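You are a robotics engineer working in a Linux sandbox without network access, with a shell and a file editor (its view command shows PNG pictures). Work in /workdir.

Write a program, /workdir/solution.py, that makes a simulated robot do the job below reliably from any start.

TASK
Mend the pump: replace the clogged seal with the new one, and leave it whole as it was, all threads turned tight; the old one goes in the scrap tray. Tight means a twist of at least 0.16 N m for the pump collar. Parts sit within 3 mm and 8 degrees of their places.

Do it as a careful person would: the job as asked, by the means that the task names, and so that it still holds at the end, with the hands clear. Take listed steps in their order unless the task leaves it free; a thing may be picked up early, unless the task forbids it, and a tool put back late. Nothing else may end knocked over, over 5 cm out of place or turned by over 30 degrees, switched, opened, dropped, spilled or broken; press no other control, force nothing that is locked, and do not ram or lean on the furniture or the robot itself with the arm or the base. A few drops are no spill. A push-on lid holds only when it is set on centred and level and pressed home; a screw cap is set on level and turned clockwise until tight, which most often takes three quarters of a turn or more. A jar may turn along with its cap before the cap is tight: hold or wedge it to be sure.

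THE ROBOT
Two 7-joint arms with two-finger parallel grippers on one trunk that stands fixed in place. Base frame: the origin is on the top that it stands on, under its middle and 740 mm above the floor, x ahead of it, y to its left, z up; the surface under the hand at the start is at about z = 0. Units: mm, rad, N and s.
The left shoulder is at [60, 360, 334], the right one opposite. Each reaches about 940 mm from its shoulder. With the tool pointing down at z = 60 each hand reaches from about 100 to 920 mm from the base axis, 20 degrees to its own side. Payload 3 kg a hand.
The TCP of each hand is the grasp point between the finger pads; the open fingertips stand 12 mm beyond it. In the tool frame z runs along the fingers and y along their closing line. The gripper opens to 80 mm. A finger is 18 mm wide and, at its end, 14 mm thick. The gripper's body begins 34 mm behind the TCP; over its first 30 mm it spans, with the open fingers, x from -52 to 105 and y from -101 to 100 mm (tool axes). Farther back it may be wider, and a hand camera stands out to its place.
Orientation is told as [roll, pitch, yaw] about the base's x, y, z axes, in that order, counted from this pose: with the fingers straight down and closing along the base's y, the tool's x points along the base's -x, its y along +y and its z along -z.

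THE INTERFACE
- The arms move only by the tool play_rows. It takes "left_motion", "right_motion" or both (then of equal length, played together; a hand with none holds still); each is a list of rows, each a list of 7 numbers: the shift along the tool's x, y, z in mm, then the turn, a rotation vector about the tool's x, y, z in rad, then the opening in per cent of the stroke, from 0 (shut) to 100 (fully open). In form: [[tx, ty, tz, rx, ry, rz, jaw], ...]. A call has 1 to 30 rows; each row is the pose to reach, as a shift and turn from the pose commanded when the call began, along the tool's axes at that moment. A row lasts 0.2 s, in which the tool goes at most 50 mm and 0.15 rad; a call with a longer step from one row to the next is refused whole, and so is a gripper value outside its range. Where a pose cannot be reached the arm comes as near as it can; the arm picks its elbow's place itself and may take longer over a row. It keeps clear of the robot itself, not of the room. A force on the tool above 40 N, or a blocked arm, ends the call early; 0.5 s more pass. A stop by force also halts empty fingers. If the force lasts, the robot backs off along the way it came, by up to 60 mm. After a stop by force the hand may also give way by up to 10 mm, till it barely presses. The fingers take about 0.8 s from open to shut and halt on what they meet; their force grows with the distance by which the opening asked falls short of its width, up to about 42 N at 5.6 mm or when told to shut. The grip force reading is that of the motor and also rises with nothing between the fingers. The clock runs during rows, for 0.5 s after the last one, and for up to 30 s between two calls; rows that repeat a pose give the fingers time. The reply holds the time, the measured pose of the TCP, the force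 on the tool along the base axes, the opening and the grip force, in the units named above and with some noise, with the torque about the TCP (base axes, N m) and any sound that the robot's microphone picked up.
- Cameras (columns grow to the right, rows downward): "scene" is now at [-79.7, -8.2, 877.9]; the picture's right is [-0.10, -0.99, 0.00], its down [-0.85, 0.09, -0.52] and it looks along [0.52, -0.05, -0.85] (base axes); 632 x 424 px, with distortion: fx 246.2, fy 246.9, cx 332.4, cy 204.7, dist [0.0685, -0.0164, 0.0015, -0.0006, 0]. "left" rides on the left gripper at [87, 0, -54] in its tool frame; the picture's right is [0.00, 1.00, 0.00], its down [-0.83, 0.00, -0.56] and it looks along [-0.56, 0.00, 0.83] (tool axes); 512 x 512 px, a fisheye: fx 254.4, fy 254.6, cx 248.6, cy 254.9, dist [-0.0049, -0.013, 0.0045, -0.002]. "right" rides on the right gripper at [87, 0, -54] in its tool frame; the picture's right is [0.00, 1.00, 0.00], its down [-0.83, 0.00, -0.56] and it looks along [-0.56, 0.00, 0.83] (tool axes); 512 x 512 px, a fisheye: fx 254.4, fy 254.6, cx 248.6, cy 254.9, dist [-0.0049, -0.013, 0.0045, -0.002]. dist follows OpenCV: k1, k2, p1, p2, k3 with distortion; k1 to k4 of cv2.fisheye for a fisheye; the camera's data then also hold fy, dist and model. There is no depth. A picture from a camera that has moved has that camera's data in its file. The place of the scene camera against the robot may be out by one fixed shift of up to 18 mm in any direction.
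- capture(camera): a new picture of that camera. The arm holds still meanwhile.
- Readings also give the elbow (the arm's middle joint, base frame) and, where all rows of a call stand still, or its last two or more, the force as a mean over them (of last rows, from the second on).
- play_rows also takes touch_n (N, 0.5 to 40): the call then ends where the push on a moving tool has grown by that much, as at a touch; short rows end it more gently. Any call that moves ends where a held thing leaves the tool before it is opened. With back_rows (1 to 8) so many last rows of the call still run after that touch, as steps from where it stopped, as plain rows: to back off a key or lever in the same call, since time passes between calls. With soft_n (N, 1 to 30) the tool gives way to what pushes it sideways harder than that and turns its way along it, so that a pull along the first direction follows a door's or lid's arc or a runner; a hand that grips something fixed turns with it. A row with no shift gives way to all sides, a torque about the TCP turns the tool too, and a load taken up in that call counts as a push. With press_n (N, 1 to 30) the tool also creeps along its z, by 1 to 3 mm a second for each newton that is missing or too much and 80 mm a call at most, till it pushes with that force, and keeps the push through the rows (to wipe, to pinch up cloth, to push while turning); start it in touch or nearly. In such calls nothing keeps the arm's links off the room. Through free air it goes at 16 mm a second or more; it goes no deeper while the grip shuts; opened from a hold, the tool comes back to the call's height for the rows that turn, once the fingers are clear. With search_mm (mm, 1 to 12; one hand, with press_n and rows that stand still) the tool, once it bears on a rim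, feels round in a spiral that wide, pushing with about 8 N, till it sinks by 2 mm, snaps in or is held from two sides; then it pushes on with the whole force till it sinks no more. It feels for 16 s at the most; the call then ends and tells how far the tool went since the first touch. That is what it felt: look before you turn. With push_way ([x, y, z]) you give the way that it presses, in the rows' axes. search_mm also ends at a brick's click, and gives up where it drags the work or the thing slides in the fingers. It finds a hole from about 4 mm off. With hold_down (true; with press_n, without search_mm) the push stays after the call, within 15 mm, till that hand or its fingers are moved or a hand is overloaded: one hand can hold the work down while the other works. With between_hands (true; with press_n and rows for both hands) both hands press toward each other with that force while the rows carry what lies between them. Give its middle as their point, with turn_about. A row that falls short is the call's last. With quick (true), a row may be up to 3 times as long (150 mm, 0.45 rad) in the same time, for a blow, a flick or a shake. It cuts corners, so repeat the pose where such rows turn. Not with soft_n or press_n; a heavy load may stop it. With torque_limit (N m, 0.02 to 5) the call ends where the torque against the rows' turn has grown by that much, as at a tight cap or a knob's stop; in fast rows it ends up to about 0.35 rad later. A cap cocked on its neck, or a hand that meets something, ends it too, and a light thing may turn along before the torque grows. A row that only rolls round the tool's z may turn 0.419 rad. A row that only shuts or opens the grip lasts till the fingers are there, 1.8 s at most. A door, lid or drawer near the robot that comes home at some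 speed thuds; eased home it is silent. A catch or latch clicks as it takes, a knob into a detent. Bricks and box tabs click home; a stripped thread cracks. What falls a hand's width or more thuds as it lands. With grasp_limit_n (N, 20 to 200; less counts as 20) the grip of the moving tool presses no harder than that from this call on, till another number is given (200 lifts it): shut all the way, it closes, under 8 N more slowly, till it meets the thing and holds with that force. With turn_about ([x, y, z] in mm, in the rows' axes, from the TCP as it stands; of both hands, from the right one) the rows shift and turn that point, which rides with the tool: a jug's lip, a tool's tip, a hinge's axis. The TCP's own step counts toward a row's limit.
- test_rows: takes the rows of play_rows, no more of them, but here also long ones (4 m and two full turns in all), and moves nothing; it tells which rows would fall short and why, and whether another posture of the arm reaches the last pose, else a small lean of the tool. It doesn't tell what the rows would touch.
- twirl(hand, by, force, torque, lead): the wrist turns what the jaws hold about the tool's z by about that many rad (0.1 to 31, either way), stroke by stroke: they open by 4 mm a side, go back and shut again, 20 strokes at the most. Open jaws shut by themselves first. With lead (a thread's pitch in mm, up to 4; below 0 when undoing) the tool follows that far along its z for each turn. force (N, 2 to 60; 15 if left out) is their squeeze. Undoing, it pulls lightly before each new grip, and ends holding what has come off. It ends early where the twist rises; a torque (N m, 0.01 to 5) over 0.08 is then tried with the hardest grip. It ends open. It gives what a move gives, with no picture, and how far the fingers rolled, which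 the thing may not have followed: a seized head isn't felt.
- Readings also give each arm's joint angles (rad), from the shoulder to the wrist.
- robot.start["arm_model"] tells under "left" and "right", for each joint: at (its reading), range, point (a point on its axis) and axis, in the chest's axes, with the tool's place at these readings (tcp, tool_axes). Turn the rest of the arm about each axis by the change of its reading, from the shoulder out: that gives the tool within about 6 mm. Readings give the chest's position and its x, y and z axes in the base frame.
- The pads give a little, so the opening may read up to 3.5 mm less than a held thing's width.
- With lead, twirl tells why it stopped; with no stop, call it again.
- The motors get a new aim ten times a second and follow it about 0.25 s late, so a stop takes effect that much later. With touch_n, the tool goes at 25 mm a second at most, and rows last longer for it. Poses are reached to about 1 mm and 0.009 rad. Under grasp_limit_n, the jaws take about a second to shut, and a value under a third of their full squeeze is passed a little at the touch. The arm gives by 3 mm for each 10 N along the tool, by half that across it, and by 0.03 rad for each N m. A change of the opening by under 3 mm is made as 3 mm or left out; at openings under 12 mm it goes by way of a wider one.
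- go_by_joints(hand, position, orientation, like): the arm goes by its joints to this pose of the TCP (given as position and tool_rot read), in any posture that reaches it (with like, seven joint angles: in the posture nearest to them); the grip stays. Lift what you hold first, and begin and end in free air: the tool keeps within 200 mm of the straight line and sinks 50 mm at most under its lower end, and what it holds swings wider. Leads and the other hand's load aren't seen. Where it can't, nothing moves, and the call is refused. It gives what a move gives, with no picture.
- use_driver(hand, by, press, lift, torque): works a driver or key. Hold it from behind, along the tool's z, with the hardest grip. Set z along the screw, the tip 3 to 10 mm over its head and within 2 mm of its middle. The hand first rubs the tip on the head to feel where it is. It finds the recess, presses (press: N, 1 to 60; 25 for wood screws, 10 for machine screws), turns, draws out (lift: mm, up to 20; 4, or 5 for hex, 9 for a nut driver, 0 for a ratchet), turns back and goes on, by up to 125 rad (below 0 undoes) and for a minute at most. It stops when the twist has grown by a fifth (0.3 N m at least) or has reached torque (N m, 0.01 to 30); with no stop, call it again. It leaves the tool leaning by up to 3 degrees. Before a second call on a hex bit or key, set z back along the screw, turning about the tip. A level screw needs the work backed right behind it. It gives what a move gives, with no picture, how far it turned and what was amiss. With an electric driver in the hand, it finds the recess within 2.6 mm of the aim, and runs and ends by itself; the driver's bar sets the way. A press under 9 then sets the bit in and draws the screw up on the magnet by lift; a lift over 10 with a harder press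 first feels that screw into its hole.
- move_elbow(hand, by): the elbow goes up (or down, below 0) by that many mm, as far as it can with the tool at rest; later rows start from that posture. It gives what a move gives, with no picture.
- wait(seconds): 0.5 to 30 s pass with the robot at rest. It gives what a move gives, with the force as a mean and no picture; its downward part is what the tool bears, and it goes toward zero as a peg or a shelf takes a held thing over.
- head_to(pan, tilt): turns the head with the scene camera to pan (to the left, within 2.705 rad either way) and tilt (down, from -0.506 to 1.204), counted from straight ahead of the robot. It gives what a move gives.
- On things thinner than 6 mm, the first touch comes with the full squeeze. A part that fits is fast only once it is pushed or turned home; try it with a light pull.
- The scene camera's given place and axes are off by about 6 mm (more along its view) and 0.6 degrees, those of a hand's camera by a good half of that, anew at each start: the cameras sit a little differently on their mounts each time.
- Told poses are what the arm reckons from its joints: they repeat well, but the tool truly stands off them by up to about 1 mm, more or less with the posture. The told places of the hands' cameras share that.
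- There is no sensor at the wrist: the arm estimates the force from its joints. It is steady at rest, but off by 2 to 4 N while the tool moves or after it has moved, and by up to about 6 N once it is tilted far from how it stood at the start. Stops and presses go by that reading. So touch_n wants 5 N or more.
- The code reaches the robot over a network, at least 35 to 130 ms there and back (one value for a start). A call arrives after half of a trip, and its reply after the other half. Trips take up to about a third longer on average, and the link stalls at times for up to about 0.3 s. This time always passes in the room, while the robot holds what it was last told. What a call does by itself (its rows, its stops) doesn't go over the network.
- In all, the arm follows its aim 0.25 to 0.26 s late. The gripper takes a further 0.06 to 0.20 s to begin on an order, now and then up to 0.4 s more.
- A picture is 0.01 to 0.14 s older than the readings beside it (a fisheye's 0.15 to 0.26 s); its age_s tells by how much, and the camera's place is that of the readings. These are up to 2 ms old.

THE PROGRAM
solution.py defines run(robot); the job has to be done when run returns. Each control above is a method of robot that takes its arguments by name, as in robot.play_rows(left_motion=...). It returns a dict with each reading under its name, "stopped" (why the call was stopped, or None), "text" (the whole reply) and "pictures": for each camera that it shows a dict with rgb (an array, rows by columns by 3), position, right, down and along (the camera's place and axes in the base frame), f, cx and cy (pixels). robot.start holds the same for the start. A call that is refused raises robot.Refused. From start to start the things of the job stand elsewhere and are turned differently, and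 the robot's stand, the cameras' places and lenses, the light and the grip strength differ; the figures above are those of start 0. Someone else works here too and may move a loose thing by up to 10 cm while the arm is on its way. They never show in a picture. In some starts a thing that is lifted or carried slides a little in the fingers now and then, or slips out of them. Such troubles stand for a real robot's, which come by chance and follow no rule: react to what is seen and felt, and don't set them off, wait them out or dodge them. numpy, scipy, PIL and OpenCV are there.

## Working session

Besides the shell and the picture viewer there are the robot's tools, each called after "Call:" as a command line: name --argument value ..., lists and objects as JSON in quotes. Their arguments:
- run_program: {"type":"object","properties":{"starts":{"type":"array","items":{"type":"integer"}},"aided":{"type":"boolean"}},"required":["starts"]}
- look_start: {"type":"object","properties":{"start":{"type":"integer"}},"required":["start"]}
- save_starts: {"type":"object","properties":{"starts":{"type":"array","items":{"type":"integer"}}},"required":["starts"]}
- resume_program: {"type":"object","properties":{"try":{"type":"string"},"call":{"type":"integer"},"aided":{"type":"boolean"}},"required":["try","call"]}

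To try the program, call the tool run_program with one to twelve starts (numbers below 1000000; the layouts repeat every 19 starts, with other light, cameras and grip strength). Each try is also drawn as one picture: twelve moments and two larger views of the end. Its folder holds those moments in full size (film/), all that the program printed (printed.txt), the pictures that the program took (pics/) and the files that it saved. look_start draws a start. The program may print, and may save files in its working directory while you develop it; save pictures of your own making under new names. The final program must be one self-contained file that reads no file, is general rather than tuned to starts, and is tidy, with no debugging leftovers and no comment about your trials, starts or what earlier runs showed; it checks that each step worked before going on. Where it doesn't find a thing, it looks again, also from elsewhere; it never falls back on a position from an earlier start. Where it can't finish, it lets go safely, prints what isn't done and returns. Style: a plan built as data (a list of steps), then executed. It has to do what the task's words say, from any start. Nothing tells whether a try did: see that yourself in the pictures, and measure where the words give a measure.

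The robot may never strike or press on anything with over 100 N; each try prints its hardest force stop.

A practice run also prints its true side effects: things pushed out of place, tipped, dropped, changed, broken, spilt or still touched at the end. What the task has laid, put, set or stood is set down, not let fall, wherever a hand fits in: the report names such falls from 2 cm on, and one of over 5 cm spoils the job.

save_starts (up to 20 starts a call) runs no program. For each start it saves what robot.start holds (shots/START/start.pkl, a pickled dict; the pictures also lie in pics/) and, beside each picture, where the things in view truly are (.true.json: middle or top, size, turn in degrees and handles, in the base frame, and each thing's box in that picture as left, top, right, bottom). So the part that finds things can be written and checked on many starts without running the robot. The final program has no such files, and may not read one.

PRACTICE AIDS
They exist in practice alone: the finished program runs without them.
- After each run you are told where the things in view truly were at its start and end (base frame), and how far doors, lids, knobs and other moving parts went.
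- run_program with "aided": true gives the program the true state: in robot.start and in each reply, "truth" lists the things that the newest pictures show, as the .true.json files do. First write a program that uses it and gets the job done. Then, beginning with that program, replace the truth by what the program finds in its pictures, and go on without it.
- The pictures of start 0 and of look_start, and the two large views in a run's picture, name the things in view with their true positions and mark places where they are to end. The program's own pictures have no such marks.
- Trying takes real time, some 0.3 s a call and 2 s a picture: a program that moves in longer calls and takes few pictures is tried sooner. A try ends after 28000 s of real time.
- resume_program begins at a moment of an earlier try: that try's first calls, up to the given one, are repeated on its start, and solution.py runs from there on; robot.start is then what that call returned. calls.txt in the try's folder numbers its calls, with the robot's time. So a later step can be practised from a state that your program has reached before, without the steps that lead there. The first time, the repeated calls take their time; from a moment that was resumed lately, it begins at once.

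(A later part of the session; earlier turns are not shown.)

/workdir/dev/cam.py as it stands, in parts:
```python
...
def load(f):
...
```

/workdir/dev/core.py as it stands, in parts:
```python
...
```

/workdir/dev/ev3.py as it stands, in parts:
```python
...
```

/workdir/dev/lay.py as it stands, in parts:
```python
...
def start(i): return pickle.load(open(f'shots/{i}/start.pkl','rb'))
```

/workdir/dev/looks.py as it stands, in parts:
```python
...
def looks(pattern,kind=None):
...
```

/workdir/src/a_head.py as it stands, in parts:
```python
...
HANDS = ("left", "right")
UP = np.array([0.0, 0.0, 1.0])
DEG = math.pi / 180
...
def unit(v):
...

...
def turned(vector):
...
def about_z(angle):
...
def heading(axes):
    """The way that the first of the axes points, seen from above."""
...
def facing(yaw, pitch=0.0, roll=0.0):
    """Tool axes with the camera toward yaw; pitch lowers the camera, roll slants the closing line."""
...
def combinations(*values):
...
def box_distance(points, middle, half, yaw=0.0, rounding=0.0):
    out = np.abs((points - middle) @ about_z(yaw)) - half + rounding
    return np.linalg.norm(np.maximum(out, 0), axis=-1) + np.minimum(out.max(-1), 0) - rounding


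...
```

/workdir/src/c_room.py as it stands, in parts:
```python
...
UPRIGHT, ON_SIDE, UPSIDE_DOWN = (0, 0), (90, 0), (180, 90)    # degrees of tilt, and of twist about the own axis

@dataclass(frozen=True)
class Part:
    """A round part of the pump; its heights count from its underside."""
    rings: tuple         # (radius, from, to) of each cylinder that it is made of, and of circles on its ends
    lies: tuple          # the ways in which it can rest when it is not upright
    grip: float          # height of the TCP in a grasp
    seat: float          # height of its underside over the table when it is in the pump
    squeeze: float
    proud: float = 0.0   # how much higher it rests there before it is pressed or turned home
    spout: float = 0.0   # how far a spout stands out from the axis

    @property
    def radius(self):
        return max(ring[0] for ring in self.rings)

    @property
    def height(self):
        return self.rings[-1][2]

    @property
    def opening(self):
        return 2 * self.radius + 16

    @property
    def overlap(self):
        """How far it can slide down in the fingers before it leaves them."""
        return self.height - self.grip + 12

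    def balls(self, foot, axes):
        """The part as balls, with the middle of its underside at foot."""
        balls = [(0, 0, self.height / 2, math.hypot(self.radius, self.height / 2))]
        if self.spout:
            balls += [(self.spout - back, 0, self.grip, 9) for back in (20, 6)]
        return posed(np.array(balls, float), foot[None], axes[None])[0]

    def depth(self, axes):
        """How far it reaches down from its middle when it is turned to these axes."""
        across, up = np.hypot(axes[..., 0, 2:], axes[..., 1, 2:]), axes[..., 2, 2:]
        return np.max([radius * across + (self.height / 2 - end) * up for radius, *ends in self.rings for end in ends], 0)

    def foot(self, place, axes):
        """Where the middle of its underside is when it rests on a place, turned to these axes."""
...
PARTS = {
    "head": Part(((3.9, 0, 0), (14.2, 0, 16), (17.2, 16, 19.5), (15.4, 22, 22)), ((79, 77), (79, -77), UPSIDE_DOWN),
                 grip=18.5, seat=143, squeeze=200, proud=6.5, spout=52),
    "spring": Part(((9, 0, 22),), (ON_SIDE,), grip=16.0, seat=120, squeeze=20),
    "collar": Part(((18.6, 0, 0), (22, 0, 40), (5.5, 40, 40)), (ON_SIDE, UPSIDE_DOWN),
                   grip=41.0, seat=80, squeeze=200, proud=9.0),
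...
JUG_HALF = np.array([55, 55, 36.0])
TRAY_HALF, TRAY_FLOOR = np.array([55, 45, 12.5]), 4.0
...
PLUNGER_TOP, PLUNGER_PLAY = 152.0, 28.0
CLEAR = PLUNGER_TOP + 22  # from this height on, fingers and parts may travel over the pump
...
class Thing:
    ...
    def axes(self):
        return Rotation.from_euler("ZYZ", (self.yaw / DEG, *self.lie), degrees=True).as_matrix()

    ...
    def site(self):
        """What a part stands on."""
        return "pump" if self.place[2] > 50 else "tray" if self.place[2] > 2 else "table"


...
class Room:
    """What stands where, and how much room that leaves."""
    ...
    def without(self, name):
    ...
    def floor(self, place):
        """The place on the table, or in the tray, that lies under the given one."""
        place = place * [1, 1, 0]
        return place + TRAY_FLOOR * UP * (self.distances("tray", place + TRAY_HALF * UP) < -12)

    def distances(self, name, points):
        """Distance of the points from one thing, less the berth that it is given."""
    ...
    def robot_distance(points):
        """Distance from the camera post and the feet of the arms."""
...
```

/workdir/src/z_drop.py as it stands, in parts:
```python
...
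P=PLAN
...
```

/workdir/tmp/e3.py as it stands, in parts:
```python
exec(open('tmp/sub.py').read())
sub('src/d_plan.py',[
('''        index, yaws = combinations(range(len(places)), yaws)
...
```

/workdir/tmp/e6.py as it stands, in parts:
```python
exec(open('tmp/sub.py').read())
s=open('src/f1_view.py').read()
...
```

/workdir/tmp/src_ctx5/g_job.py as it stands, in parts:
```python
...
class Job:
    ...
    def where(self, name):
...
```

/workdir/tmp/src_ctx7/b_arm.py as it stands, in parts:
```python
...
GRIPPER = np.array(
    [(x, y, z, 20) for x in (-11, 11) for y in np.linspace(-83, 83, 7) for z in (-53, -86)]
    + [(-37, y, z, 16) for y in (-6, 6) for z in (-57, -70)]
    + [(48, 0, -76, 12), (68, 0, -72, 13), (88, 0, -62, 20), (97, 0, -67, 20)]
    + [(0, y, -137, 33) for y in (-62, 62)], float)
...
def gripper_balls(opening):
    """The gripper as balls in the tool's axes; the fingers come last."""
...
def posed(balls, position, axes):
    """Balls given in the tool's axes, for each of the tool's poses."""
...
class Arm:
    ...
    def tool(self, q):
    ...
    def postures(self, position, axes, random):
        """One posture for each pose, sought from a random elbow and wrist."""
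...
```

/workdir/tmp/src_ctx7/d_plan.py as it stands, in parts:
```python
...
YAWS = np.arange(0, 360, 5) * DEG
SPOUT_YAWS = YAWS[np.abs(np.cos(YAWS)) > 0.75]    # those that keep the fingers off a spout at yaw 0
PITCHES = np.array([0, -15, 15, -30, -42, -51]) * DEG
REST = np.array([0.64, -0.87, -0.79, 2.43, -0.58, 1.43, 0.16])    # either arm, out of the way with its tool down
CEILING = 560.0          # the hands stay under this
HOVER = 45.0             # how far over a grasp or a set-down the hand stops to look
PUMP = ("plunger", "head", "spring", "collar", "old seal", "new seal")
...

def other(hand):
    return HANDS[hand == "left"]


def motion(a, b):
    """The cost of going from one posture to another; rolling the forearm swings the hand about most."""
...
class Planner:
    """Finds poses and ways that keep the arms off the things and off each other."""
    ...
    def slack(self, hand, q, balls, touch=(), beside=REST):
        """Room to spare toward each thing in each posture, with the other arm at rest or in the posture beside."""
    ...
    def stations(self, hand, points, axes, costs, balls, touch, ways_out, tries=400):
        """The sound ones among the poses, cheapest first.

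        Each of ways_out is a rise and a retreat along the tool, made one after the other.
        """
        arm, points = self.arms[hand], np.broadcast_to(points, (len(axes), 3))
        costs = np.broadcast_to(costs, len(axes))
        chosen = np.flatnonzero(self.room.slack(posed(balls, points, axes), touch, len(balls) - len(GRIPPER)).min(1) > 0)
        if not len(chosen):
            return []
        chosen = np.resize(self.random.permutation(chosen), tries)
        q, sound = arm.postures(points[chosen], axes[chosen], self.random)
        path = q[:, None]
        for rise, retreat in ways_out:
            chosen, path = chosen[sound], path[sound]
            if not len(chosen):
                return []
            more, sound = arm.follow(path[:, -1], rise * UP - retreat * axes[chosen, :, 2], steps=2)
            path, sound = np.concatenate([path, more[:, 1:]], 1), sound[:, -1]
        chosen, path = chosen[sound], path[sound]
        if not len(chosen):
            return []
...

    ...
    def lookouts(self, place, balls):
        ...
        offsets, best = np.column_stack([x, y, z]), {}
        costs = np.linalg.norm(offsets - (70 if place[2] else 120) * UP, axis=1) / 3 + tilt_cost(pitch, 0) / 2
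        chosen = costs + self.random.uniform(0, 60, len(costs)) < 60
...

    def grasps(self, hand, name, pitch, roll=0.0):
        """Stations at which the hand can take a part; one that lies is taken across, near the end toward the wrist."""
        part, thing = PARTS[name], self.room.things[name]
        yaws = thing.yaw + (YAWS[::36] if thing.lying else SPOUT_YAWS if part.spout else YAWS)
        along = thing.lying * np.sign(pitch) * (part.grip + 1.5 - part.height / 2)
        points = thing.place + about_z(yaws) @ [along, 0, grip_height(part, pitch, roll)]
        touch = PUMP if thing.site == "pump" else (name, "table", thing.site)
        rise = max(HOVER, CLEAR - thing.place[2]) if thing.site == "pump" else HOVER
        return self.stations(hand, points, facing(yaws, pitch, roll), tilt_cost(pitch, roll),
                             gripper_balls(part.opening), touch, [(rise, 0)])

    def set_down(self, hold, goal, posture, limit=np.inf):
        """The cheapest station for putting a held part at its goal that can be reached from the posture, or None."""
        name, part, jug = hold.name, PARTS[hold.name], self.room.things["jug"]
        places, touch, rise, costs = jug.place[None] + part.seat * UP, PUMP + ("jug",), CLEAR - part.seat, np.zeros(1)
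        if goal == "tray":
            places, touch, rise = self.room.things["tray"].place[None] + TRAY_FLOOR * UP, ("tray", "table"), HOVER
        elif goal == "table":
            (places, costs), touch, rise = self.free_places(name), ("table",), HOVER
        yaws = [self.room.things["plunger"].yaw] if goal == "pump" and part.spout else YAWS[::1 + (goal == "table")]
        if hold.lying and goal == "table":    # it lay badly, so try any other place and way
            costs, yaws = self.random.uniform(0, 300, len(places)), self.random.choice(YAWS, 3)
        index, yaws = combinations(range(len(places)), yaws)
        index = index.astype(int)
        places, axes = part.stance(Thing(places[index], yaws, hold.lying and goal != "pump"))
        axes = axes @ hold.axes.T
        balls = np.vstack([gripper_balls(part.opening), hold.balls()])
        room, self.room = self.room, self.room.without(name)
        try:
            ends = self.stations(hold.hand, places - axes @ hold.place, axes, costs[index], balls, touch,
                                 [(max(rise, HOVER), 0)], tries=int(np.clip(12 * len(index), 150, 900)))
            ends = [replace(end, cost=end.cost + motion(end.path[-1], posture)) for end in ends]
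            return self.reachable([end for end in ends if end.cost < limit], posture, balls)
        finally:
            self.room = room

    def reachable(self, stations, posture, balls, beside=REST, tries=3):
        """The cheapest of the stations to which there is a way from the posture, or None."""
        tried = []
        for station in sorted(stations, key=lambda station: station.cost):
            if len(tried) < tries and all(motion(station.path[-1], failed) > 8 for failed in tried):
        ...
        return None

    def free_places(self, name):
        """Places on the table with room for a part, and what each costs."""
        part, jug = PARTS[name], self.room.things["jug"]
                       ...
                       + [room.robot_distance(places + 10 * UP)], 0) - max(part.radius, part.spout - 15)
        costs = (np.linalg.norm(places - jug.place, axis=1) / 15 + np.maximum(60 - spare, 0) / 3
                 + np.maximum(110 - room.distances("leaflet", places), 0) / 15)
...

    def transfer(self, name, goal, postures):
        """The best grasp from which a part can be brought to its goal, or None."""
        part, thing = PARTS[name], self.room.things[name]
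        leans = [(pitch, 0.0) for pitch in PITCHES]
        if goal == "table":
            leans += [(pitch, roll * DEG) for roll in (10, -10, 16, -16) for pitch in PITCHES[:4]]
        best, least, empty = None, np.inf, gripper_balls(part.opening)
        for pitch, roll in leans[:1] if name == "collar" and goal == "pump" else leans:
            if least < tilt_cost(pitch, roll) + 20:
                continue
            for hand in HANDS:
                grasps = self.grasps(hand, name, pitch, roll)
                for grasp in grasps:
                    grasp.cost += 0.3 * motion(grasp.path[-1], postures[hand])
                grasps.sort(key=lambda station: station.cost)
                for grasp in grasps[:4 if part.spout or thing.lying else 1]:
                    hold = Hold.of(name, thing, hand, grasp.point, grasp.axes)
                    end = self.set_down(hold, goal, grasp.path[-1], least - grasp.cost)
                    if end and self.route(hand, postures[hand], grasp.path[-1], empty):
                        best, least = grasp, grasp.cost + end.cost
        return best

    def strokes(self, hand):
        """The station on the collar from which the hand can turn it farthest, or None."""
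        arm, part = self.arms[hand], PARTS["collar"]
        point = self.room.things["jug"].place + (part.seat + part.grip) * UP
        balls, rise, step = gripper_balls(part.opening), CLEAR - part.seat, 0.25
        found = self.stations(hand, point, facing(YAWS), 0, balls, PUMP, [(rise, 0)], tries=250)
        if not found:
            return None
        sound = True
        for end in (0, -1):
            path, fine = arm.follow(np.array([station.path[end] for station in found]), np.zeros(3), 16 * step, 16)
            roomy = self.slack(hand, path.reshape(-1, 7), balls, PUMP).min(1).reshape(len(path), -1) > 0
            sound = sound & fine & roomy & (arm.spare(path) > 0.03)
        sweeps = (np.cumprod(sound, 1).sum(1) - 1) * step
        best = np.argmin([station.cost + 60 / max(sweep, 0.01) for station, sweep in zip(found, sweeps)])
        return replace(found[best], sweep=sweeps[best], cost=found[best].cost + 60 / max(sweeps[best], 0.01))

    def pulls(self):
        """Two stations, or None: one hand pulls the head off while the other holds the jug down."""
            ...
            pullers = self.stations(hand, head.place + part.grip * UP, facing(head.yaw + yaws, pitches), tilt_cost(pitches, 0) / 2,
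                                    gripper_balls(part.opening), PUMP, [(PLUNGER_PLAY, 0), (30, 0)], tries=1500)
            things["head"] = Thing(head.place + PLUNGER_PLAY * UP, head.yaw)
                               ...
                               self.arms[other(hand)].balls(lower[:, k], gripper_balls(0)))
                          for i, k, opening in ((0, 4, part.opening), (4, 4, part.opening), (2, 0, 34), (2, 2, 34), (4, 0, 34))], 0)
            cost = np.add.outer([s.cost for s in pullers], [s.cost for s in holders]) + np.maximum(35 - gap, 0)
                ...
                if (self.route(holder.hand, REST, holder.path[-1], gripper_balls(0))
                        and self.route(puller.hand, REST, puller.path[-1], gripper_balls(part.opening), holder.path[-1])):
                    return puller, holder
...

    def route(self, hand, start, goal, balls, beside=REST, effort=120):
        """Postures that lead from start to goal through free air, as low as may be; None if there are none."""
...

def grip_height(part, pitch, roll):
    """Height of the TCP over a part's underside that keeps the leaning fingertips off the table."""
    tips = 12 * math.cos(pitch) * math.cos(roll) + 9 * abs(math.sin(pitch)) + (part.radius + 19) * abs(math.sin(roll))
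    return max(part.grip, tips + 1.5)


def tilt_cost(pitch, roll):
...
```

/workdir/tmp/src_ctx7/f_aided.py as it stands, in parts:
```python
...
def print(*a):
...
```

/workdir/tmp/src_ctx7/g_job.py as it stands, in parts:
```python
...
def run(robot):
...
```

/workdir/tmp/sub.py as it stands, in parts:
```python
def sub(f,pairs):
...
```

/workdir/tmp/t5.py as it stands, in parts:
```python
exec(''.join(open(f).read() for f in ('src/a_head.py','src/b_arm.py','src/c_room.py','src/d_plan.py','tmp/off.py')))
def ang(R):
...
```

View /workdir/runs/032_start313/pics/028_right.png

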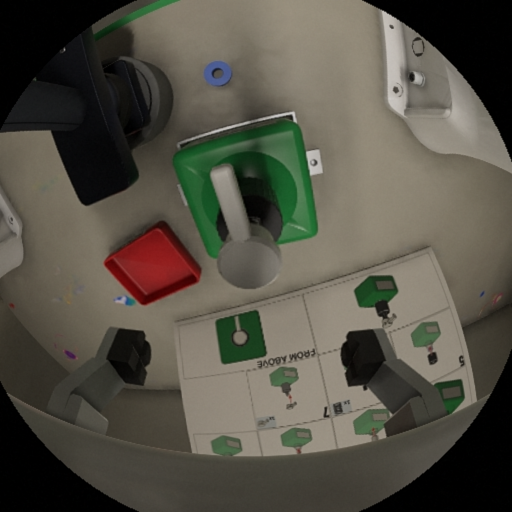

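```bash
cd /workdir; export OMP_NUM_THREADS=1; python3 - <<'E'
exec(open('tmp/sub.py').read())
sub('src/c_room.py',[
('''    @property
    def opening(self):
        return 2 * self.radius + 16

''',''),
('''    def balls(self, foot, axes):''','''    def span(self, fallen=False):
        """Its width between the fingers; a fallen head is taken along its spout."""
        return self.radius + max(self.radius, self.spout * fallen)

    def opening(self, fallen=False):
        return min(self.span(fallen) + 16, 80)

    def balls(self, foot, axes):'''),
('''        return Rotation.from_euler("ZYZ", (self.yaw / DEG, *self.lie), degrees=True).as_matrix()''',
 '''        return about_z(self.yaw) @ Rotation.from_euler("YZ", self.lie, degrees=True).as_matrix()'''),
('''        return "pump" if self.place[2] > 50 else "tray" if self.place[2] > 2 else "table"''',
 '''        return ("table", "tray", "jug", "pump")[np.searchsorted((2, 50, 76), self.place[2])]'''),
('''        """The place on the table, or in the tray, that lies under the given one."""
        place = place * [1, 1, 0]
        return place + TRAY_FLOOR * UP * (self.distances("tray", place + TRAY_HALF * UP) < -12)''',
 '''        """The place on the table, in the tray or on the jug that lies under the given one."""
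        place = place * [1, 1, 0]
        floors = (("tray", TRAY_FLOOR, 12), ("jug", 2 * JUG_HALF[2], 4))
        return place + UP * sum(height for name, height, rim in floors if self.distances(name, place + height * UP / 2 + 10 * UP) < -rim)'''),
])
s=open('src/d_plan.py').read()
a=s.index('@dataclass\nclass Hold:'); b=s.index('def other(hand)')
s=s[:a]+'''@dataclass
class Hold:
    """A part in a hand: where its underside is and how it is turned, in the tool's axes."""
    name: str
    hand: str
    place: np.ndarray
    axes: np.ndarray
    rest: np.ndarray     # its axes when it is set down, but for a turn about the vertical
    fallen: bool

    @classmethod
    def of(cls, name, thing, hand, point, axes):
        """The hold of fingers that close on a thing, which draws a round one to their middle."""
        part, rest = PARTS[name], np.eye(3)
        place = axes.T @ (part.foot(thing.place, thing.axes) - point) * [1, bool(part.spout and thing.fallen), 1]
        if thing.fallen:
            rest = turned([0, righting(name, thing, axes), 0]) @ about_z(-heading(axes)) @ thing.axes
        return cls(name, hand, place, axes.T @ thing.axes, rest, thing.fallen)

    def thing(self, point, axes):
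        """The part as it is at a pose of the tool."""
        own = axes @ self.axes
        return Thing(point + axes @ self.place - PARTS[self.name].foot(np.zeros(3), own), heading(own))

    def balls(self):
        return PARTS[self.name].balls(self.place, self.axes)


def righting(name, thing, axes):
    """By how much a hand that takes a fallen part with these axes pitches to tip it a quarter turn toward upright.

    It is 0 where the hand has no room to pitch that far.
    """
    tilt, pitch = thing.lie[0] * DEG, math.asin(-axes[2, 0])
    either_way = name == "spring" or not thing.on_side
    way = -np.sign(pitch + 10 * DEG) if either_way else -round(math.cos(heading(axes) - thing.yaw))
    turn = np.clip(way * tilt, PITCHES.min() - pitch, STEEPEST - pitch)
    return turn * (abs(turn) > min(tilt, 90 * DEG) - 20 * DEG)


'''+s[b:]
a=s.index('    def grasps(self'); b=s.index('    def reachable(')
s=s[:a]+'''    def grasps(self, hand, name, pitch, roll=0.0):
        """Stations at which the hand can take a part; for a fallen one, those from which it can be righted cost less."""
        part, thing = PARTS[name], self.room.things[name]
        points, costs = thing.place + max(part.grip, tip_height(part, pitch, roll)) * UP, tilt_cost(pitch, roll)
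        across = thing.on_side or thing.fallen and part.spout
        axes = facing(thing.yaw + (YAWS[::36] if across else SPOUT_YAWS if part.spout else YAWS), pitch, roll)
        if thing.fallen:
            turns = np.array([righting(name, thing, tool) for tool in axes])
            back = max(17 - (part.height / 2 if thing.on_side else part.radius), 3.5)    # keeps the tips off the table after it
            points = (thing.place + np.maximum(part.depth(thing.axes), tip_height(part, pitch, roll)) * UP
                      + (part.span(True) / 2 - part.radius) * thing.axes[:, 0] * [1, 1, 0]
                      - back * np.sign(turns)[:, None] * unit(axes[:, :, 0] * [1, 1, 0]))
            costs = costs + np.where(turns, 3 * (min(thing.lie[0], 81) - np.abs(turns) / DEG), 200)
        touch = PUMP if thing.site == "pump" else (name, "table", thing.site)
        rise = max(HOVER, CLEAR - thing.place[2]) if thing.site == "pump" else HOVER
        return self.stations(hand, points, axes, costs, gripper_balls(part.opening(thing.fallen)), touch, [(rise, 0)])

    def set_down(self, hold, goal, posture, limit=np.inf):
        """The cheapest station for putting a held part at its goal that can be reached from the posture, or None."""
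        name, part, jug = hold.name, PARTS[hold.name], self.room.things["jug"]
        places, touch, rise, costs = jug.place[None] + part.seat * UP, PUMP + ("jug",), CLEAR - part.seat, np.zeros(1)
        if goal == "tray":
            places, touch, rise = self.room.things["tray"].place[None] + TRAY_FLOOR * UP, ("tray", "table"), HOVER
        elif goal == "table":
            (places, costs), touch, rise = self.free_places(name, hold.fallen), ("table",), HOVER
        elif hold.fallen:
            return None
        yaws = [self.room.things["plunger"].yaw] if goal == "pump" and part.spout else YAWS[::1 + (goal == "table")]
        index, yaws = combinations(range(len(places)), yaws)
        index, own = index.astype(int), about_z(yaws) @ hold.rest
        axes = own @ hold.axes.T
        balls = np.vstack([gripper_balls(part.opening(hold.fallen)), hold.balls()])
        room, self.room = self.room, self.room.without(name)
        try:
            ends = self.stations(hold.hand, part.foot(places[index], own) - axes @ hold.place, axes, costs[index], balls, touch,
                                 [(max(rise, HOVER), 0)], tries=int(np.clip(12 * len(index), 150, 900)))
            ends = [replace(end, cost=end.cost + motion(end.path[-1], posture)) for end in ends]
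            return self.reachable([end for end in ends if end.cost < limit], posture, balls)
        finally:
            self.room = room

'''+s[b:]
open('src/d_plan.py','w').write(s)
sub('src/d_plan.py',[
('''REST = np.array(''','''STEEPEST = 30 * DEG      # at a higher pitch the hand's camera would meet the table
REST = np.array('''),
('''    def free_places(self, name):
        """Places on the table with room for a part, and what each costs."""''','''    def free_places(self, name, fallen):
        """Places on the table with room for a part, and what each costs; one that has fallen is given more room."""'''),
('''+ np.maximum(60 - spare, 0) / 3''','''+ np.maximum(60 + 80 * fallen - spare, 0) / 3'''),
('''        leans = [(pitch, 0.0) for pitch in PITCHES]
''','''        leans = [(pitch, 0.0) for pitch in (*PITCHES, *[STEEPEST] * thing.fallen)]
'''),
('''gripper_balls(part.opening)
        for pitch, roll in leans''','''gripper_balls(part.opening(thing.fallen))
        for pitch, roll in leans'''),
('''for grasp in grasps[:4 if part.spout or thing.lying else 1]:''','''for grasp in grasps[:4 if part.spout or thing.fallen else 1]:'''),
('''gripper_balls(part.opening), CLEAR - part.seat, 0.25''','''gripper_balls(part.opening()), CLEAR - part.seat, 0.25'''),
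('''gripper_balls(part.opening), PUMP, [(PLUNGER_PLAY''','''gripper_balls(part.opening()), PUMP, [(PLUNGER_PLAY'''),
('''((0, 4, part.opening), (4, 4, part.opening),''','''((0, 4, part.opening()), (4, 4, part.opening()),'''),
('''gripper_balls(part.opening), holder.path''','''gripper_balls(part.opening()), holder.path'''),
('''def grip_height(part, pitch, roll):
    """Height of the TCP over a part's underside that keeps the leaning fingertips off the table."""
    tips = 12 * math.cos(pitch) * math.cos(roll) + 9 * abs(math.sin(pitch)) + (part.radius + 19) * abs(math.sin(roll))
    return max(part.grip, tips + 1.5)''','''def tip_height(part, pitch, roll):
    """The least height of the TCP that keeps the leaning fingertips off the table."""
    return 1.5 + 12 * math.cos(pitch) * math.cos(roll) + 9 * abs(math.sin(pitch)) + (part.radius + 19) * abs(math.sin(roll))'''),
('''(70 if place[2] else 120)''','''(70 if place[2] > 100 else 120)'''),
])
E
grep -n "def floor" -A6 src/c_room.py
```

```text
108:    def floor(self, place):
109-        """The place on the table, in the tray or on the jug that lies under the given one."""
110-        place = place * [1, 1, 0]
111-        floors = (("tray", TRAY_FLOOR, 12), ("jug", 2 * JUG_HALF[2], 4))
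112-        return place + UP * sum(height for name, height, rim in floors if self.distances(name, place + height * UP / 2 + 10 * UP) < -rim)
113-
114-    def distances(self, name, points):
```

```bash
cd /workdir; export OMP_NUM_THREADS=1; python3 - <<'E'
exec(open('tmp/sub.py').read())
sub('src/c_room.py',[('''        floors = (("tray", TRAY_FLOOR, 12), ("jug", 2 * JUG_HALF[2], 4))
        return place + UP * sum(height for name, height, rim in floors if self.distances(name, place + height * UP / 2 + 10 * UP) < -rim)''',
'''        if self.distances("jug", place + JUG_HALF * UP) < -4:
            return place + 2 * JUG_HALF * UP
        return place + TRAY_FLOOR * UP * (self.distances("tray", place + TRAY_HALF * UP) < -12)''')])
E
cat > tmp/j1.py <<'E'
import os,sys
exec(open('/workdir/dev/ev3.py').read())
S=pickle.load(open('shots/0/start.pkl','rb')); rng=np.random.default_rng(int(sys.argv[1]))
runs=sorted(glob.glob('runs/032*'))
def settle(name,hold,end):
    t=hold.thing(end.point,end.axes); own=end.axes@hold.axes; tilt=math.acos(np.clip(own[2,2],-1,1))/DEG
    place=t.place*[1,1,0]
    if tilt<35 or name=='spring' and tilt>145: return Thing(place,heading(own))
    if tilt>150: return Thing(place,heading(own)-math.pi/2,UPSIDE_DOWN)
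    yaw=heading(own[:,2:])
    if name=='head': return Thing(place,yaw,(79,77 if (about_z(-yaw)@own)[1,0]>0 else -77))
    return Thing(place,yaw,(50,0) if tilt<70 else ON_SIDE)
for k in range(int(sys.argv[2])):
    d=runs[rng.integers(len(runs))]; L=json.load(open(d+'/looks.json')); name=rng.choice(['head','spring','collar','new seal'])
    ls=[l for l in L if name in l['things'] and l['things'][name][2]<2 and 'plunger' in l['things'] and not l['hold']]; l=ls[rng.integers(len(ls))]
    room=Room({n:Thing(np.array(v[:3]),v[3]) for n,v in l['things'].items()}); P=Planner(S,room); part=PARTS[name]
    while True:
        c=room.things[name if rng.random()<.5 else 'jug'].place; p=np.r_[c[:2]+rng.normal(0,75,2),0]
        r=room.without(name); p=r.floor(p)
        if p[2]==0 and min([r.distances(t,p+10*UP) for t in r.things]+[r.robot_distance(p+10*UP)])>part.radius: break
    room.things[name]=Thing(p,rng.uniform(0,6.28),part.lies[rng.integers(len(part.lies))])
    out='%s %-8s %s %s jug %.0f:'%(d[-3:],name,room.things[name].lie,p[:2].round(),room.distances('jug',p+10*UP)); t0=time.time()
    for step in range(5):
        th=room.things[name]
        if not th.fallen: break
        g=P.transfer(name,'table',{h:REST for h in HANDS})
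        if g is None: out+=' NONE'; break
        h=Hold.of(name,th,g.hand,g.point,g.axes); del room.things[name]; e=P.set_down(h,'table',g.path[-1]) or P.set_down(h,'table',g.path[-1])
        if e is None: out+=' NOEND'; break
        room.things[name]=settle(name,h,e)
        out+=' [%s p%.0f>%.0f z%.0f/%.0f %s]'%(g.hand[0],math.asin(-g.axes[2,0])/DEG,math.asin(-e.axes[2,0])/DEG,g.point[2],e.point[2],room.things[name].lie[0])
    print(out,'%.0fs'%(time.time()-t0),flush=True)
E
(timeout 550 python3 tmp/j1.py 1 45 > tmp/j1a.txt 2>&1 &  timeout 550 python3 tmp/j1.py 2 45 > tmp/j1b.txt 2>&1; wait); cat tmp/j1a.txt tmp/j1b.txt | cut -c1-200
```

```text
300 collar   (180, 90) [140. -16.] jug 31: [l p30>-51 z20/28 90] [l p30>-51 z22/27 0] 118s
216 head     (180, 90) [ 466. -282.] jug 421: [r p-0>0 z14/14 180] [r p30>-51 z16/23 79] [r p15>-51 z16/20 0] 226s
314 head     (79, 77) [ -33. -192.] jug 156: NONE 0s
315 spring   (90, 0) [284.  -7.] jug 105: [r p-15>-15 z20/20 90] [r p30>-51 z16/19 0] 119s
314 spring   (90, 0) [-13.  84.] jug 134: [l p15>15 z20/20 90] [l p30>-51 z16/19 0] 80s
222 new seal (50, 0) [ 303. -106.] jug 198: [r p-0>-50 z14/16 0] 27s
216 collar   (180, 90) [364. 375.] jug 274: [l p30>-51 z20/28 90] [l p-0>0 z22/22 90] [l p-0>0 z22/22 90] [l p30>-51 z22/27 0] 226s
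```

```bash
cd /workdir; export OMP_NUM_THREADS=1; timeout 500 python3 -c "
import cProfile,pstats,sys
sys.argv=['x','1','1']
cProfile.run(open('tmp/j1.py').read(),'tmp/prof')
pstats.Stats('tmp/prof').sort_stats('cumtime').print_stats(22)" | cut -c1-150
```

```text
300 collar   (180, 90) [140. -16.] jug 31: [l p30>-51 z20/28 90] [l p30>-51 z22/27 0] 119s
Tue Dec 29 08:39:54 2026    tmp/prof

         5465937 function calls (5450783 primitive calls) in 119.503 seconds

   Ordered by: cumulative time
   List reduced from 2336 to 22 due to restriction <22>

   ncalls  tottime  percall  cumtime  percall filename:lineno(function)
    399/1    0.023    0.000  119.525  119.525 {built-in method builtins.exec}
        2    0.017    0.009  117.030   58.515 <string>:217(transfer)
      164    0.253    0.002  116.105    0.708 <string>:170(set_down)
      224    0.455    0.002  111.879    0.499 <string>:105(stations)
     1240    1.337    0.001   91.338    0.074 <string>:156(slack)
    12998    9.218    0.001   51.719    0.004 <string>:115(distances)
    11259   13.704    0.001   49.363    0.004 <string>:59(box_distance)
   132422   42.057    0.000   42.057    0.000 {method 'reduce' of 'numpy.ufunc' objects}
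     1406    1.931    0.001   37.080    0.026 <string>:145(robot_distance)
     1016    0.717    0.001   29.762    0.029 <string>:82(slack)
    32091    0.029    0.000   23.799    0.001 {method 'max' of 'numpy.ndarray' objects}
    12832   14.238    0.001   14.238    0.001 <string>:70(column_distance)
      903    4.177    0.005   14.175    0.016 <string>:77(solve)
      208    0.048    0.000   11.492    0.055 <string>:107(postures)
     4218    5.584    0.001    9.891    0.002 <string>:64(rod_distance)
    13978    5.396    0.000    5.648    0.000 <string>:53(frames)
       30    0.002    0.000    5.521    0.184 <string>:290(route)
     2032    4.398    0.002    5.266    0.003 <string>:76(gaps)
      569    0.038    0.000    5.142    0.009 <string>:295(advance)
      164    0.001    0.000    5.032    0.031 <string>:194(reachable)
```

```bash
cd /workdir; export OMP_NUM_THREADS=1; python3 - <<'E'
exec(open('tmp/sub.py').read())
sub('src/a_head.py',[('''    out = np.abs((points - middle) @ about_z(yaw)) - half + rounding
    return np.linalg.norm(np.maximum(out, 0), axis=-1) + np.minimum(out.max(-1), 0) - rounding''',
'''    x, y, z = np.moveaxis(np.abs((points - middle) @ about_z(yaw)) - half + rounding, -1, 0)
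    outside = np.sqrt(np.maximum(x, 0) ** 2 + np.maximum(y, 0) ** 2 + np.maximum(z, 0) ** 2)
    return outside + np.minimum(np.maximum(np.maximum(x, y), z), 0) - rounding''')])
sub('src/d_plan.py',[
('''        chosen = np.flatnonzero(self.room.slack(posed(balls, points, axes), touch, len(balls) - len(GRIPPER)).min(1) > 0)
        if not len(chosen):
            return []
        chosen = np.resize(self.random.permutation(chosen), tries)
''','''        chosen = self.random.permutation(len(axes))[:3 * tries]
        chosen = chosen[self.room.slack(posed(balls, points[chosen], axes[chosen]), touch, len(balls) - len(GRIPPER)).min(1) > 0]
        if not len(chosen):
            return []
        chosen = np.resize(chosen, tries)
'''),
('''        """Stations at which the hand can take a part; for a fallen one, those from which it can be righted cost less."""''',
 '''        """Stations at which the hand can take a part; one that has fallen is taken across its axis."""'''),
('''        points, costs = thing.place + max(part.grip, tip_height(part, pitch, roll)) * UP, tilt_cost(pitch, roll)
''','''        points = thing.place + max(part.grip, tip_height(part, pitch, roll)) * UP
'''),
('''            costs = costs + np.where(turns, 3 * (min(thing.lie[0], 81) - np.abs(turns) / DEG), 200)
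''',''),
('''        return self.stations(hand, points, axes, costs, gripper_balls(part.opening(thing.fallen)), touch, [(rise, 0)])''',
 '''        return self.stations(hand, points, axes, tilt_cost(pitch, roll), gripper_balls(part.opening(thing.fallen)), touch, [(rise, 0)])'''),
])
s=open('src/d_plan.py').read()
a=s.index('    def transfer(self'); b=s.index('    def strokes(')
s=s[:a]+'''    def transfer(self, name, goal, postures):
        """The best grasp from which a part can be brought to its goal, or None."""
        part, thing = PARTS[name], self.room.things[name]
        if thing.fallen and goal == "pump":
            return self.tipping(name, postures)
        leans = [(pitch, 0.0) for pitch in PITCHES]
        if goal == "table":
            leans += [(pitch, roll * DEG) for roll in (10, -10, 16, -16) for pitch in PITCHES[:4]]
        best, least = None, np.inf
        for pitch, roll in leans[:1] if name == "collar" and goal == "pump" else leans:
            for hand in HANDS if least > tilt_cost(pitch, roll) + 20 else ():
                for grasp in self.ranked(self.grasps(hand, name, pitch, roll), postures)[:4 if part.spout else 1]:
                    cost = self.effort(name, grasp, goal, postures, least)
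                    if cost < least:
                        best, least = grasp, cost
        return best

    def tipping(self, name, postures):
        """A grasp from which a fallen part can be tipped toward upright on the table, or None."""
        for pitches in ((PITCHES.min(), STEEPEST), PITCHES[:-1]):
            grasps = [grasp for pitch in pitches for hand in HANDS for grasp in self.grasps(hand, name, pitch)
                      if righting(name, self.room.things[name], grasp.axes)]
            for grasp in self.ranked(grasps, postures)[:6]:
                if self.effort(name, grasp, "table", postures) < np.inf:
                    return grasp
        return None

    @staticmethod
    def ranked(grasps, postures):
        """The grasps, cheapest first, with the cost of getting to them."""
        for grasp in grasps:
            grasp.cost += 0.3 * motion(grasp.path[-1], postures[grasp.hand])
        return sorted(grasps, key=lambda grasp: grasp.cost)

    def effort(self, name, grasp, goal, postures, limit=np.inf):
        """The cost of bringing a part to its goal with a grasp; infinite if that cannot be done within the limit."""
        hand, thing = grasp.hand, self.room.things[name]
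        end = self.set_down(Hold.of(name, thing, hand, grasp.point, grasp.axes), goal, grasp.path[-1], limit - grasp.cost)
        way = end and self.route(hand, postures[hand], grasp.path[-1], gripper_balls(PARTS[name].opening(thing.fallen)))
        return grasp.cost + end.cost if way else np.inf

'''+s[b:]
open('src/d_plan.py','w').write(s)
sub('tmp/j1.py',[("g=P.transfer(name,'table',{h:REST for h in HANDS})","g=P.transfer(name,'pump',{h:REST for h in HANDS}) or P.transfer(name,'table',{h:REST for h in HANDS})")])
E
(timeout 500 python3 tmp/j1.py 1 45 > tmp/j1a.txt 2>&1 &  timeout 500 python3 tmp/j1.py 2 45 > tmp/j1b.txt 2>&1; wait); cat tmp/j1a.txt tmp/j1b.txt | cut -c1-200
```

```text
300 collar   (180, 90) [140. -16.] jug 31: [l p30>-51 z20/28 90] [l p30>-51 z22/27 0] 3s
216 head     (180, 90) [ 466. -282.] jug 421: [r p-0>0 z14/14 180] [r p30>-51 z16/23 79] [r p30>-49 z16/18 0] 9s
314 head     (79, 77) [ -33. -192.] jug 156: NONE 0s
315 spring   (90, 0) [284.  -7.] jug 105: [r p-15>-15 z20/20 90] [r p30>-51 z16/19 0] 7s
216 head     (180, 90) [ 350. -292.] jug 363: [r p30>-51 z16/23 79] [l p30>-49 z16/18 0] 4s
313 head     (79, 77) [ 416. -233.] jug 350: [r p15>-51 z16/20 0] 2s
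314 collar   (180, 90) [ 76. -73.] jug 26: NONE 0s
311 spring   (90, 0) [176. -24.] jug 53: NONE 0s
116 spring   (90, 0) [266. 290.] jug 126: [r p30>-51 z16/19 0] 2s
314 spring   (90, 0) [195. 153.] jug 116: [r p30>-51 z16/19 0] 1s
312 head     (79, -77) [221. 305.] jug 173: [l p-51>28 z16/18 0] 1s
233 collar   (90, 0) [ 465. -261.] jug 413: [r p-0>-0 z22/22 90] [r p30>-51 z22/27 0] 6s
116 head     (79, 77) [296. 347.] jug 189: [r p15>-51 z16/20 0] 2s
313 head     (79, -77) [ 396. -273.] jug 369: [r p30>-49 z16/18 0] 1s
300 new seal (180, 90) [214. -36.] jug 56: [l p-0>0 z14/13 180] [l p30>-51 z16/19 90] [l p30>-51 z16/19 0] 5s
314 new seal (180, 90) [ -16. -174.] jug 132: [r p30>-51 z16/19 90] [r p30>-51 z16/19 0] 11s
116 collar   (180, 90) [ 459. -317.] jug 414: [r p30>-51 z20/28 90] [l p30>-51 z22/27 0] 2s
218 spring   (90, 0) [ 349. -252.] jug 327: [r p30>-51 z16/19 0] 1s
315 spring   (90, 0) [  3. 113.] jug 49: NONE 0s
216 spring   (90, 0) [ 409. -496.] jug 572: [r p30>-51 z16/19 0] 1s
233 head     (79, 77) [260. 213.] jug 23: [r p30>-49 z16/18 0] 2s
315 new seal (180, 90) [ 90. -51.] jug 65: [l p30>-51 z16/19 90] [l p-42>-42 z16/16 90] [l p-30>-30 z16/16 90] [l p-30>-30 z16/16 90] [r p-15>-15 z15/15 90] 20s
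116 head     (180, 90) [272. 376.] jug 208: [l p30>-51 z16/23 79] [r p30>-49 z16/18 0] 2s
312 collar   (90, 0) [282. -20.] jug 49: [l p-15>-15 z22/22 90] [l p30>-51 z22/27 0] 4s
216 collar   (90, 0) [ 17. 102.] jug 34: [r p-51>30 z22/27 0] 20s
233 spring   (90, 0) [ 298. -109.] jug 202: [r p30>-51 z16/19 0] 1s
315 head     (79, 77) [290. 253.] jug 134: NONE 0s
216 head     (180, 90) [ 317. -302.] jug 358: [r p30>-51 z16/23 79] [l p15>-51 z16/20 0] 5s
216 spring   (90, 0) [ 416. -355.] jug 450: [r p30>-51 z16/19 0] 1s
313 spring   (90, 0) [ 428. -253.] jug 373: [r p-42>30 z16/21 0] 1s
222 spring   (90, 0) [400. -81.] jug 232: [l p30>-51 z16/19 0] 1s
314 spring   (90, 0) [ 70. 224.] jug 205: NONE 0s
216 head     (79, 77) [205. 101.] jug 17: NONE 0s
233 new seal (50, 0) [207. 270.] jug 39: [r p-0>-0 z22/21 50] [r p30>-20 z16/18 0] 3s
233 collar   (90, 0) [ 72. 113.] jug 31: NONE 0s
315 new seal (90, 0) [279. -24.] jug 108: [r p-29>-29 z22/22 90] [r p30>-51 z16/19 0] 5s
222 new seal (180, 90) [278. -61.] jug 148: [l p30>-51 z16/19 90] [r p30>-51 z16/19 0] 2s
315 head     (79, -77) [176. 259.] jug 82: [r p15>-51 z22/23 0] 8s
116 collar   (180, 90) [ 360. -276.] jug 332: [r p30>-51 z20/28 90] [l p30>-51 z22/27 0] 2s
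300 head     (79, -77) [384. 285.] jug 189: NONE 0s
216 spring   (90, 0) [ 491. -331.] jug 474: NONE 0s
311 head     (180, 90) [ 412. -335.] jug 430: [r p30>-51 z16/23 79] [r p30>-49 z16/18 0] 2s
315 new seal (90, 0) [172. -34.] jug 60: [r p-0>-0 z14/14 90] [r p-0>0 z14/13 90] [r p-0>-0 z14/14 90] [r p30>-51 z16/19 0] 14s
315 new seal (90, 0) [279. -53.] jug 126: NONE 0s
310 spring   (90, 0) [300. -73.] jug 235: [l p30>-51 z16/19 0] 2s
314 spring   (90, 0) [-13.  84.] jug 134: [l p15>15 z20/20 90] [l p30>-51 z16/19 0] 3s
222 new seal (50, 0) [ 303. -106.] jug 198: [r p-0>-50 z14/16 0] 1s
216 collar   (180, 90) [364. 375.] jug 274: [l p30>-51 z20/28 90] [l p-0>-0 z22/22 90] [l p30>-51 z22/27 0] 7s
313 new seal (90, 0) [-109.  164.] jug 165: [l p-0>-0 z14/14 90] [l p-0>-0 z14/14 90] [l p-0>-0 z14/14 90] [l p-0>0 z14/13 90] [l p-0>0 z14/13 90] 40s
312 spring   (90, 0) [86. 17.] jug 14: NONE 0s
300 collar   (180, 90) [261. 107.] jug 23: [l p-30>-30 z20/20 180] [l p30>-51 z20/28 90] [l p30>-51 z22/27 0] 4s
313 collar   (180, 90) [181. 218.] jug 52: [r p0>-0 z20/20 180] [r p30>-51 z20/28 90] [r p30>-51 z22/27 0] 8s
233 head     (79, -77) [360. 307.] jug 152: [r p-0>0 z16/16 79] [l p30>-49 z16/18 0] 20s
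313 new seal (90, 0) [-61. 112.] jug 116: [r p-51>-51 z16/16 90] [r p30>-51 z16/19 0] 15s
233 spring   (90, 0) [ 357. -196.] jug 304: [l p30>-51 z16/19 0] 1s
222 collar   (90, 0) [ 322. -216.] jug 308: [r p30>-51 z22/27 0] 1s
311 head     (180, 90) [ 444. -350.] jug 461: [r p30>-51 z16/23 79] [r p-0>-0 z16/16 79] [l p30>-49 z16/18 0] 13s
218 head     (79, 77) [80. -2.] jug 27: NONE 0s
315 new seal (90, 0) [174. 198.] jug 31: [r p-14>-14 z24/23 90] [r p30>-51 z16/19 0] 6s
310 collar   (90, 0) [ 417. -113.] jug 337: [l p-51>30 z22/27 0] 1s
218 spring   (90, 0) [ 463. -417.] jug 528: [r p30>-51 z16/19 0] 1s
216 new seal (50, 0) [203.  -4.] jug 40: NONE 0s
312 spring   (90, 0) [350. 128.] jug 109: [r p-42>30 z16/21 0] 1s
311 head     (79, 77) [-39. 156.] jug 94: [l p-15>-15 z16/16 79] [l p-0>0 z16/16 79] [l p-0>0 z16/16 79] [l p15>-51 z16/20 0] 53s
222 collar   (90, 0) [ 392. -240.] jug 356: [r p30>-51 z22/27 0] 1s
310 new seal (180, 90) [ 61. -77.] jug 195: [l p-30>-30 z16/16 180] [r p-0>0 z14/14 180] [r p30>-51 z16/19 90] [r p30>-51 z16/19 0] 13s
313 collar   (180, 90) [218. 291.] jug 130: [r p-15>-15 z20/20 180] [r p30>-51 z20/28 90] [r p30>-51 z22/27 0] 7s
312 collar   (180, 90) [315. -39.] jug 83: [r p30>-51 z20/28 90] [l p30>-51 z22/27 0] 2s
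233 new seal (180, 90) [256. -74.] jug 153: [l p30>-51 z16/19 90] [l p-42>-42 z16/16 90] [l p-0>0 z14/14 90] [l p-0>-0 z14/14 90] [l p-42>30 z16/20 0] 19s
222 head     (79, 77) [185. -33.] jug 94: [l p30>-49 z16/18 0] 1s
218 spring   (90, 0) [ 526. -198.] jug 411: NONE 0s
313 new seal (50, 0) [-22. 149.] jug 77: [l p-0>-50 z14/16 0] 2s
218 head     (79, -77) [ 363. -246.] jug 330: [r p30>-49 z16/18 0] 1s
218 spring   (90, 0) [-51. 108.] jug 103: [l p15>15 z15/15 90] [r p-42>30 z16/21 0] 17s
218 spring   (90, 0) [ 483. -376.] jug 504: [r p-29>-29 z24/23 90] [r p30>-51 z16/19 0] 3s
233 spring   (90, 0) [334. -86.] jug 196: NONE 0s
222 new seal (90, 0) [ 61. 183.] jug 42: NONE 0s
116 spring   (90, 0) [ 70. -19.] jug 60: NONE 0s
116 head     (79, -77) [343. 324.] jug 189: [l p15>15 z16/16 79] [l p30>-49 z16/18 0] 24s
116 spring   (90, 0) [251. 169.] jug 14: NONE 0s
315 head     (79, -77) [169. 220.] jug 47: NONE 0s
216 spring   (90, 0) [207. 104.] jug 18: NONE 0s
312 collar   (180, 90) [ 97. 159.] jug 40: [r p0>-0 z20/20 180] [r p30>-51 z20/28 90] [l p-0>-0 z22/22 90] [l p30>-51 z22/27 0] 13s
311 head     (180, 90) [ 290. -281.] jug 328: [r p30>-51 z16/23 79] [l p30>-49 z16/18 0] 3s
310 new seal (180, 90) [234. -56.] jug 194: NONE 0s
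312 spring   (90, 0) [336. 257.] jug 173: [l p30>-51 z16/19 0] 1s
216 collar   (90, 0) [ 15. 190.] jug 46: NONE 0s
311 head     (79, 77) [ 383. -294.] jug 381: [r p-0>-0 z16/16 79] [r p15>-51 z16/20 0] 15s
218 head     (79, 77) [-42.  90.] jug 94: [l p-51>28 z16/18 0] 13s
315 head     (180, 90) [265. 183.] jug 78: [r p-15>-15 z15/15 180] [r p30>-51 z16/23 79] [r p30>-49 z16/18 0] 24s
```

```bash
cd /workdir; export OMP_NUM_THREADS=1; cat > tmp/j2.py <<'E'
import os,sys
exec(open('/workdir/dev/ev3.py').read())
S=pickle.load(open('shots/0/start.pkl','rb')); rng=np.random.default_rng(int(sys.argv[1]))
runs=sorted(glob.glob('runs/032*'))
for k in range(int(sys.argv[2])):
    d=runs[rng.integers(len(runs))]; L=json.load(open(d+'/looks.json')); name='new seal'
    ls=[l for l in L if name in l['things'] and l['things'][name][2]<2 and 'plunger' in l['things'] and not l['hold']]; l=ls[-1]
    room=Room({n:Thing(np.array(v[:3]),v[3]) for n,v in l['things'].items()}); P=Planner(S,room); part=PARTS[name]
    pl,c=P.free_places(name,True); i=rng.integers(120); p=pl[i]; r=room.without(name)
    sp=min([r.distances(t,p+10*UP) for t in r.things]+[r.robot_distance(p+10*UP)])
    o=''
    for yaw in range(0,360,30):
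        room.things[name]=Thing(p,yaw*DEG,ON_SIDE)
        o+='#' if any(righting(name,room.things[name],g.axes) for pitch in (-51*DEG,30*DEG) for h in HANDS for g in P.grasps(h,name,pitch)[:1]+P.grasps(h,name,pitch)[-3:]) else '.'
    print(d[-3:],p[:2],'spare %3.0f leaflet %3.0f cost %.0f'%(sp,room.distances('leaflet',p),c[i]),o,flush=True)
E
(timeout 400 python3 tmp/j2.py 1 20 > tmp/j1a.txt 2>&1 &  timeout 400 python3 tmp/j2.py 2 20 > tmp/j1b.txt 2>&1; wait); cat tmp/j1a.txt tmp/j1b.txt | cut -c1-200
```

```text
300 [420. 300.] spare  92 leaflet  92 cost 43 ..#####.....
313 [ 240. -300.] spare  84 leaflet 212 cost 51 ####......##
116 [405. 360.] spare  98 leaflet 107 cost 42 .#####......
313 [ 255. -285.] spare  82 leaflet 193 cost 51 #.##......##
218 [ 285. -300.] spare 106 leaflet 205 cost 44 .#.##....###
314 [450. 285.] spare 156 leaflet 160 cost 29 ..#########.
222 [315. -90.] spare  68 leaflet 104 cost 47 ......#.....
222 [ 390. -330.] spare 140 leaflet 341 cost 39 ############
311 [ 255. -240.] spare  71 leaflet  71 cost 54 .........##.
216 [ 285. -315.] spare 118 leaflet 143 cost 41 ##..#....###
314 [315. 390.] spare 151 leaflet 276 cost 32 #####..#####
314 [360. 360.] spare 194 leaflet 235 cost 30 ############
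313 [ 360. -360.] spare 122 leaflet 265 cost 45 ############
300 [315. 375.] spare  79 leaflet 189 cost 45 #####..#.###
216 [ 255. -315.] spare  94 leaflet 144 cost 49 ##........##
216 [ 285. -255.] spare  83 leaflet  83 cost 51 ........####
315 [ 315. -330.] spare 151 leaflet 193 cost 32 #######.####
233 [ 435. -390.] spare 169 leaflet 291 cost 40 .###########
314 [405. 285.] spare 155 leaflet 155 cost 27 ############
310 [135. -15.] spare  45 leaflet  63 cost 53 ............
314 [375. 315.] spare 188 leaflet 188 cost 28 ############
216 [ 270. -360.] spare 104 leaflet 188 cost 48 ####.....###
233 [180.  15.] spare  47 leaflet 106 cost 44 ..........#.
300 [420. 345.] spare 135 leaflet 135 cost 29 #########..#
233 [ 300. -375.] spare 134 leaflet 312 cost 42 ######..####
313 [ 105. -135.] spare  53 leaflet 194 cost 49 ...........#
315 [ 360. -330.] spare 193 leaflet 193 cost 33 ############
314 [330. 285.] spare 173 leaflet 173 cost 25 #####.######
310 [ 420. -345.] spare 117 leaflet 299 cost 54 ..#########.
218 [ 105. -135.] spare  54 leaflet 190 cost 49 #..........#
222 [ 360. -315.] spare 125 leaflet 327 cost 43 ############
222 [ 450. -330.] spare 155 leaflet 339 cost 37 ..#########.
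312 [300. 375.] spare 134 leaflet 219 cost 30 #####..#####
312 [ 255. -105.] spare  86 leaflet 114 cost 34 .......#.##.
315 [ 390. -360.] spare 165 leaflet 224 cost 36 .###########
218 [ 270. -180.] spare  76 leaflet  89 cost 48 ......#.###.
315 [ 420. -390.] spare 135 leaflet 254 cost 44 ..#########.
314 [315. 375.] spare 149 leaflet 262 cost 31 #####..#####
233 [ 285. -300.] spare 127 leaflet 245 cost 40 #####....###
116 [405. 375.] spare  99 leaflet 122 cost 42 ######.#....
```

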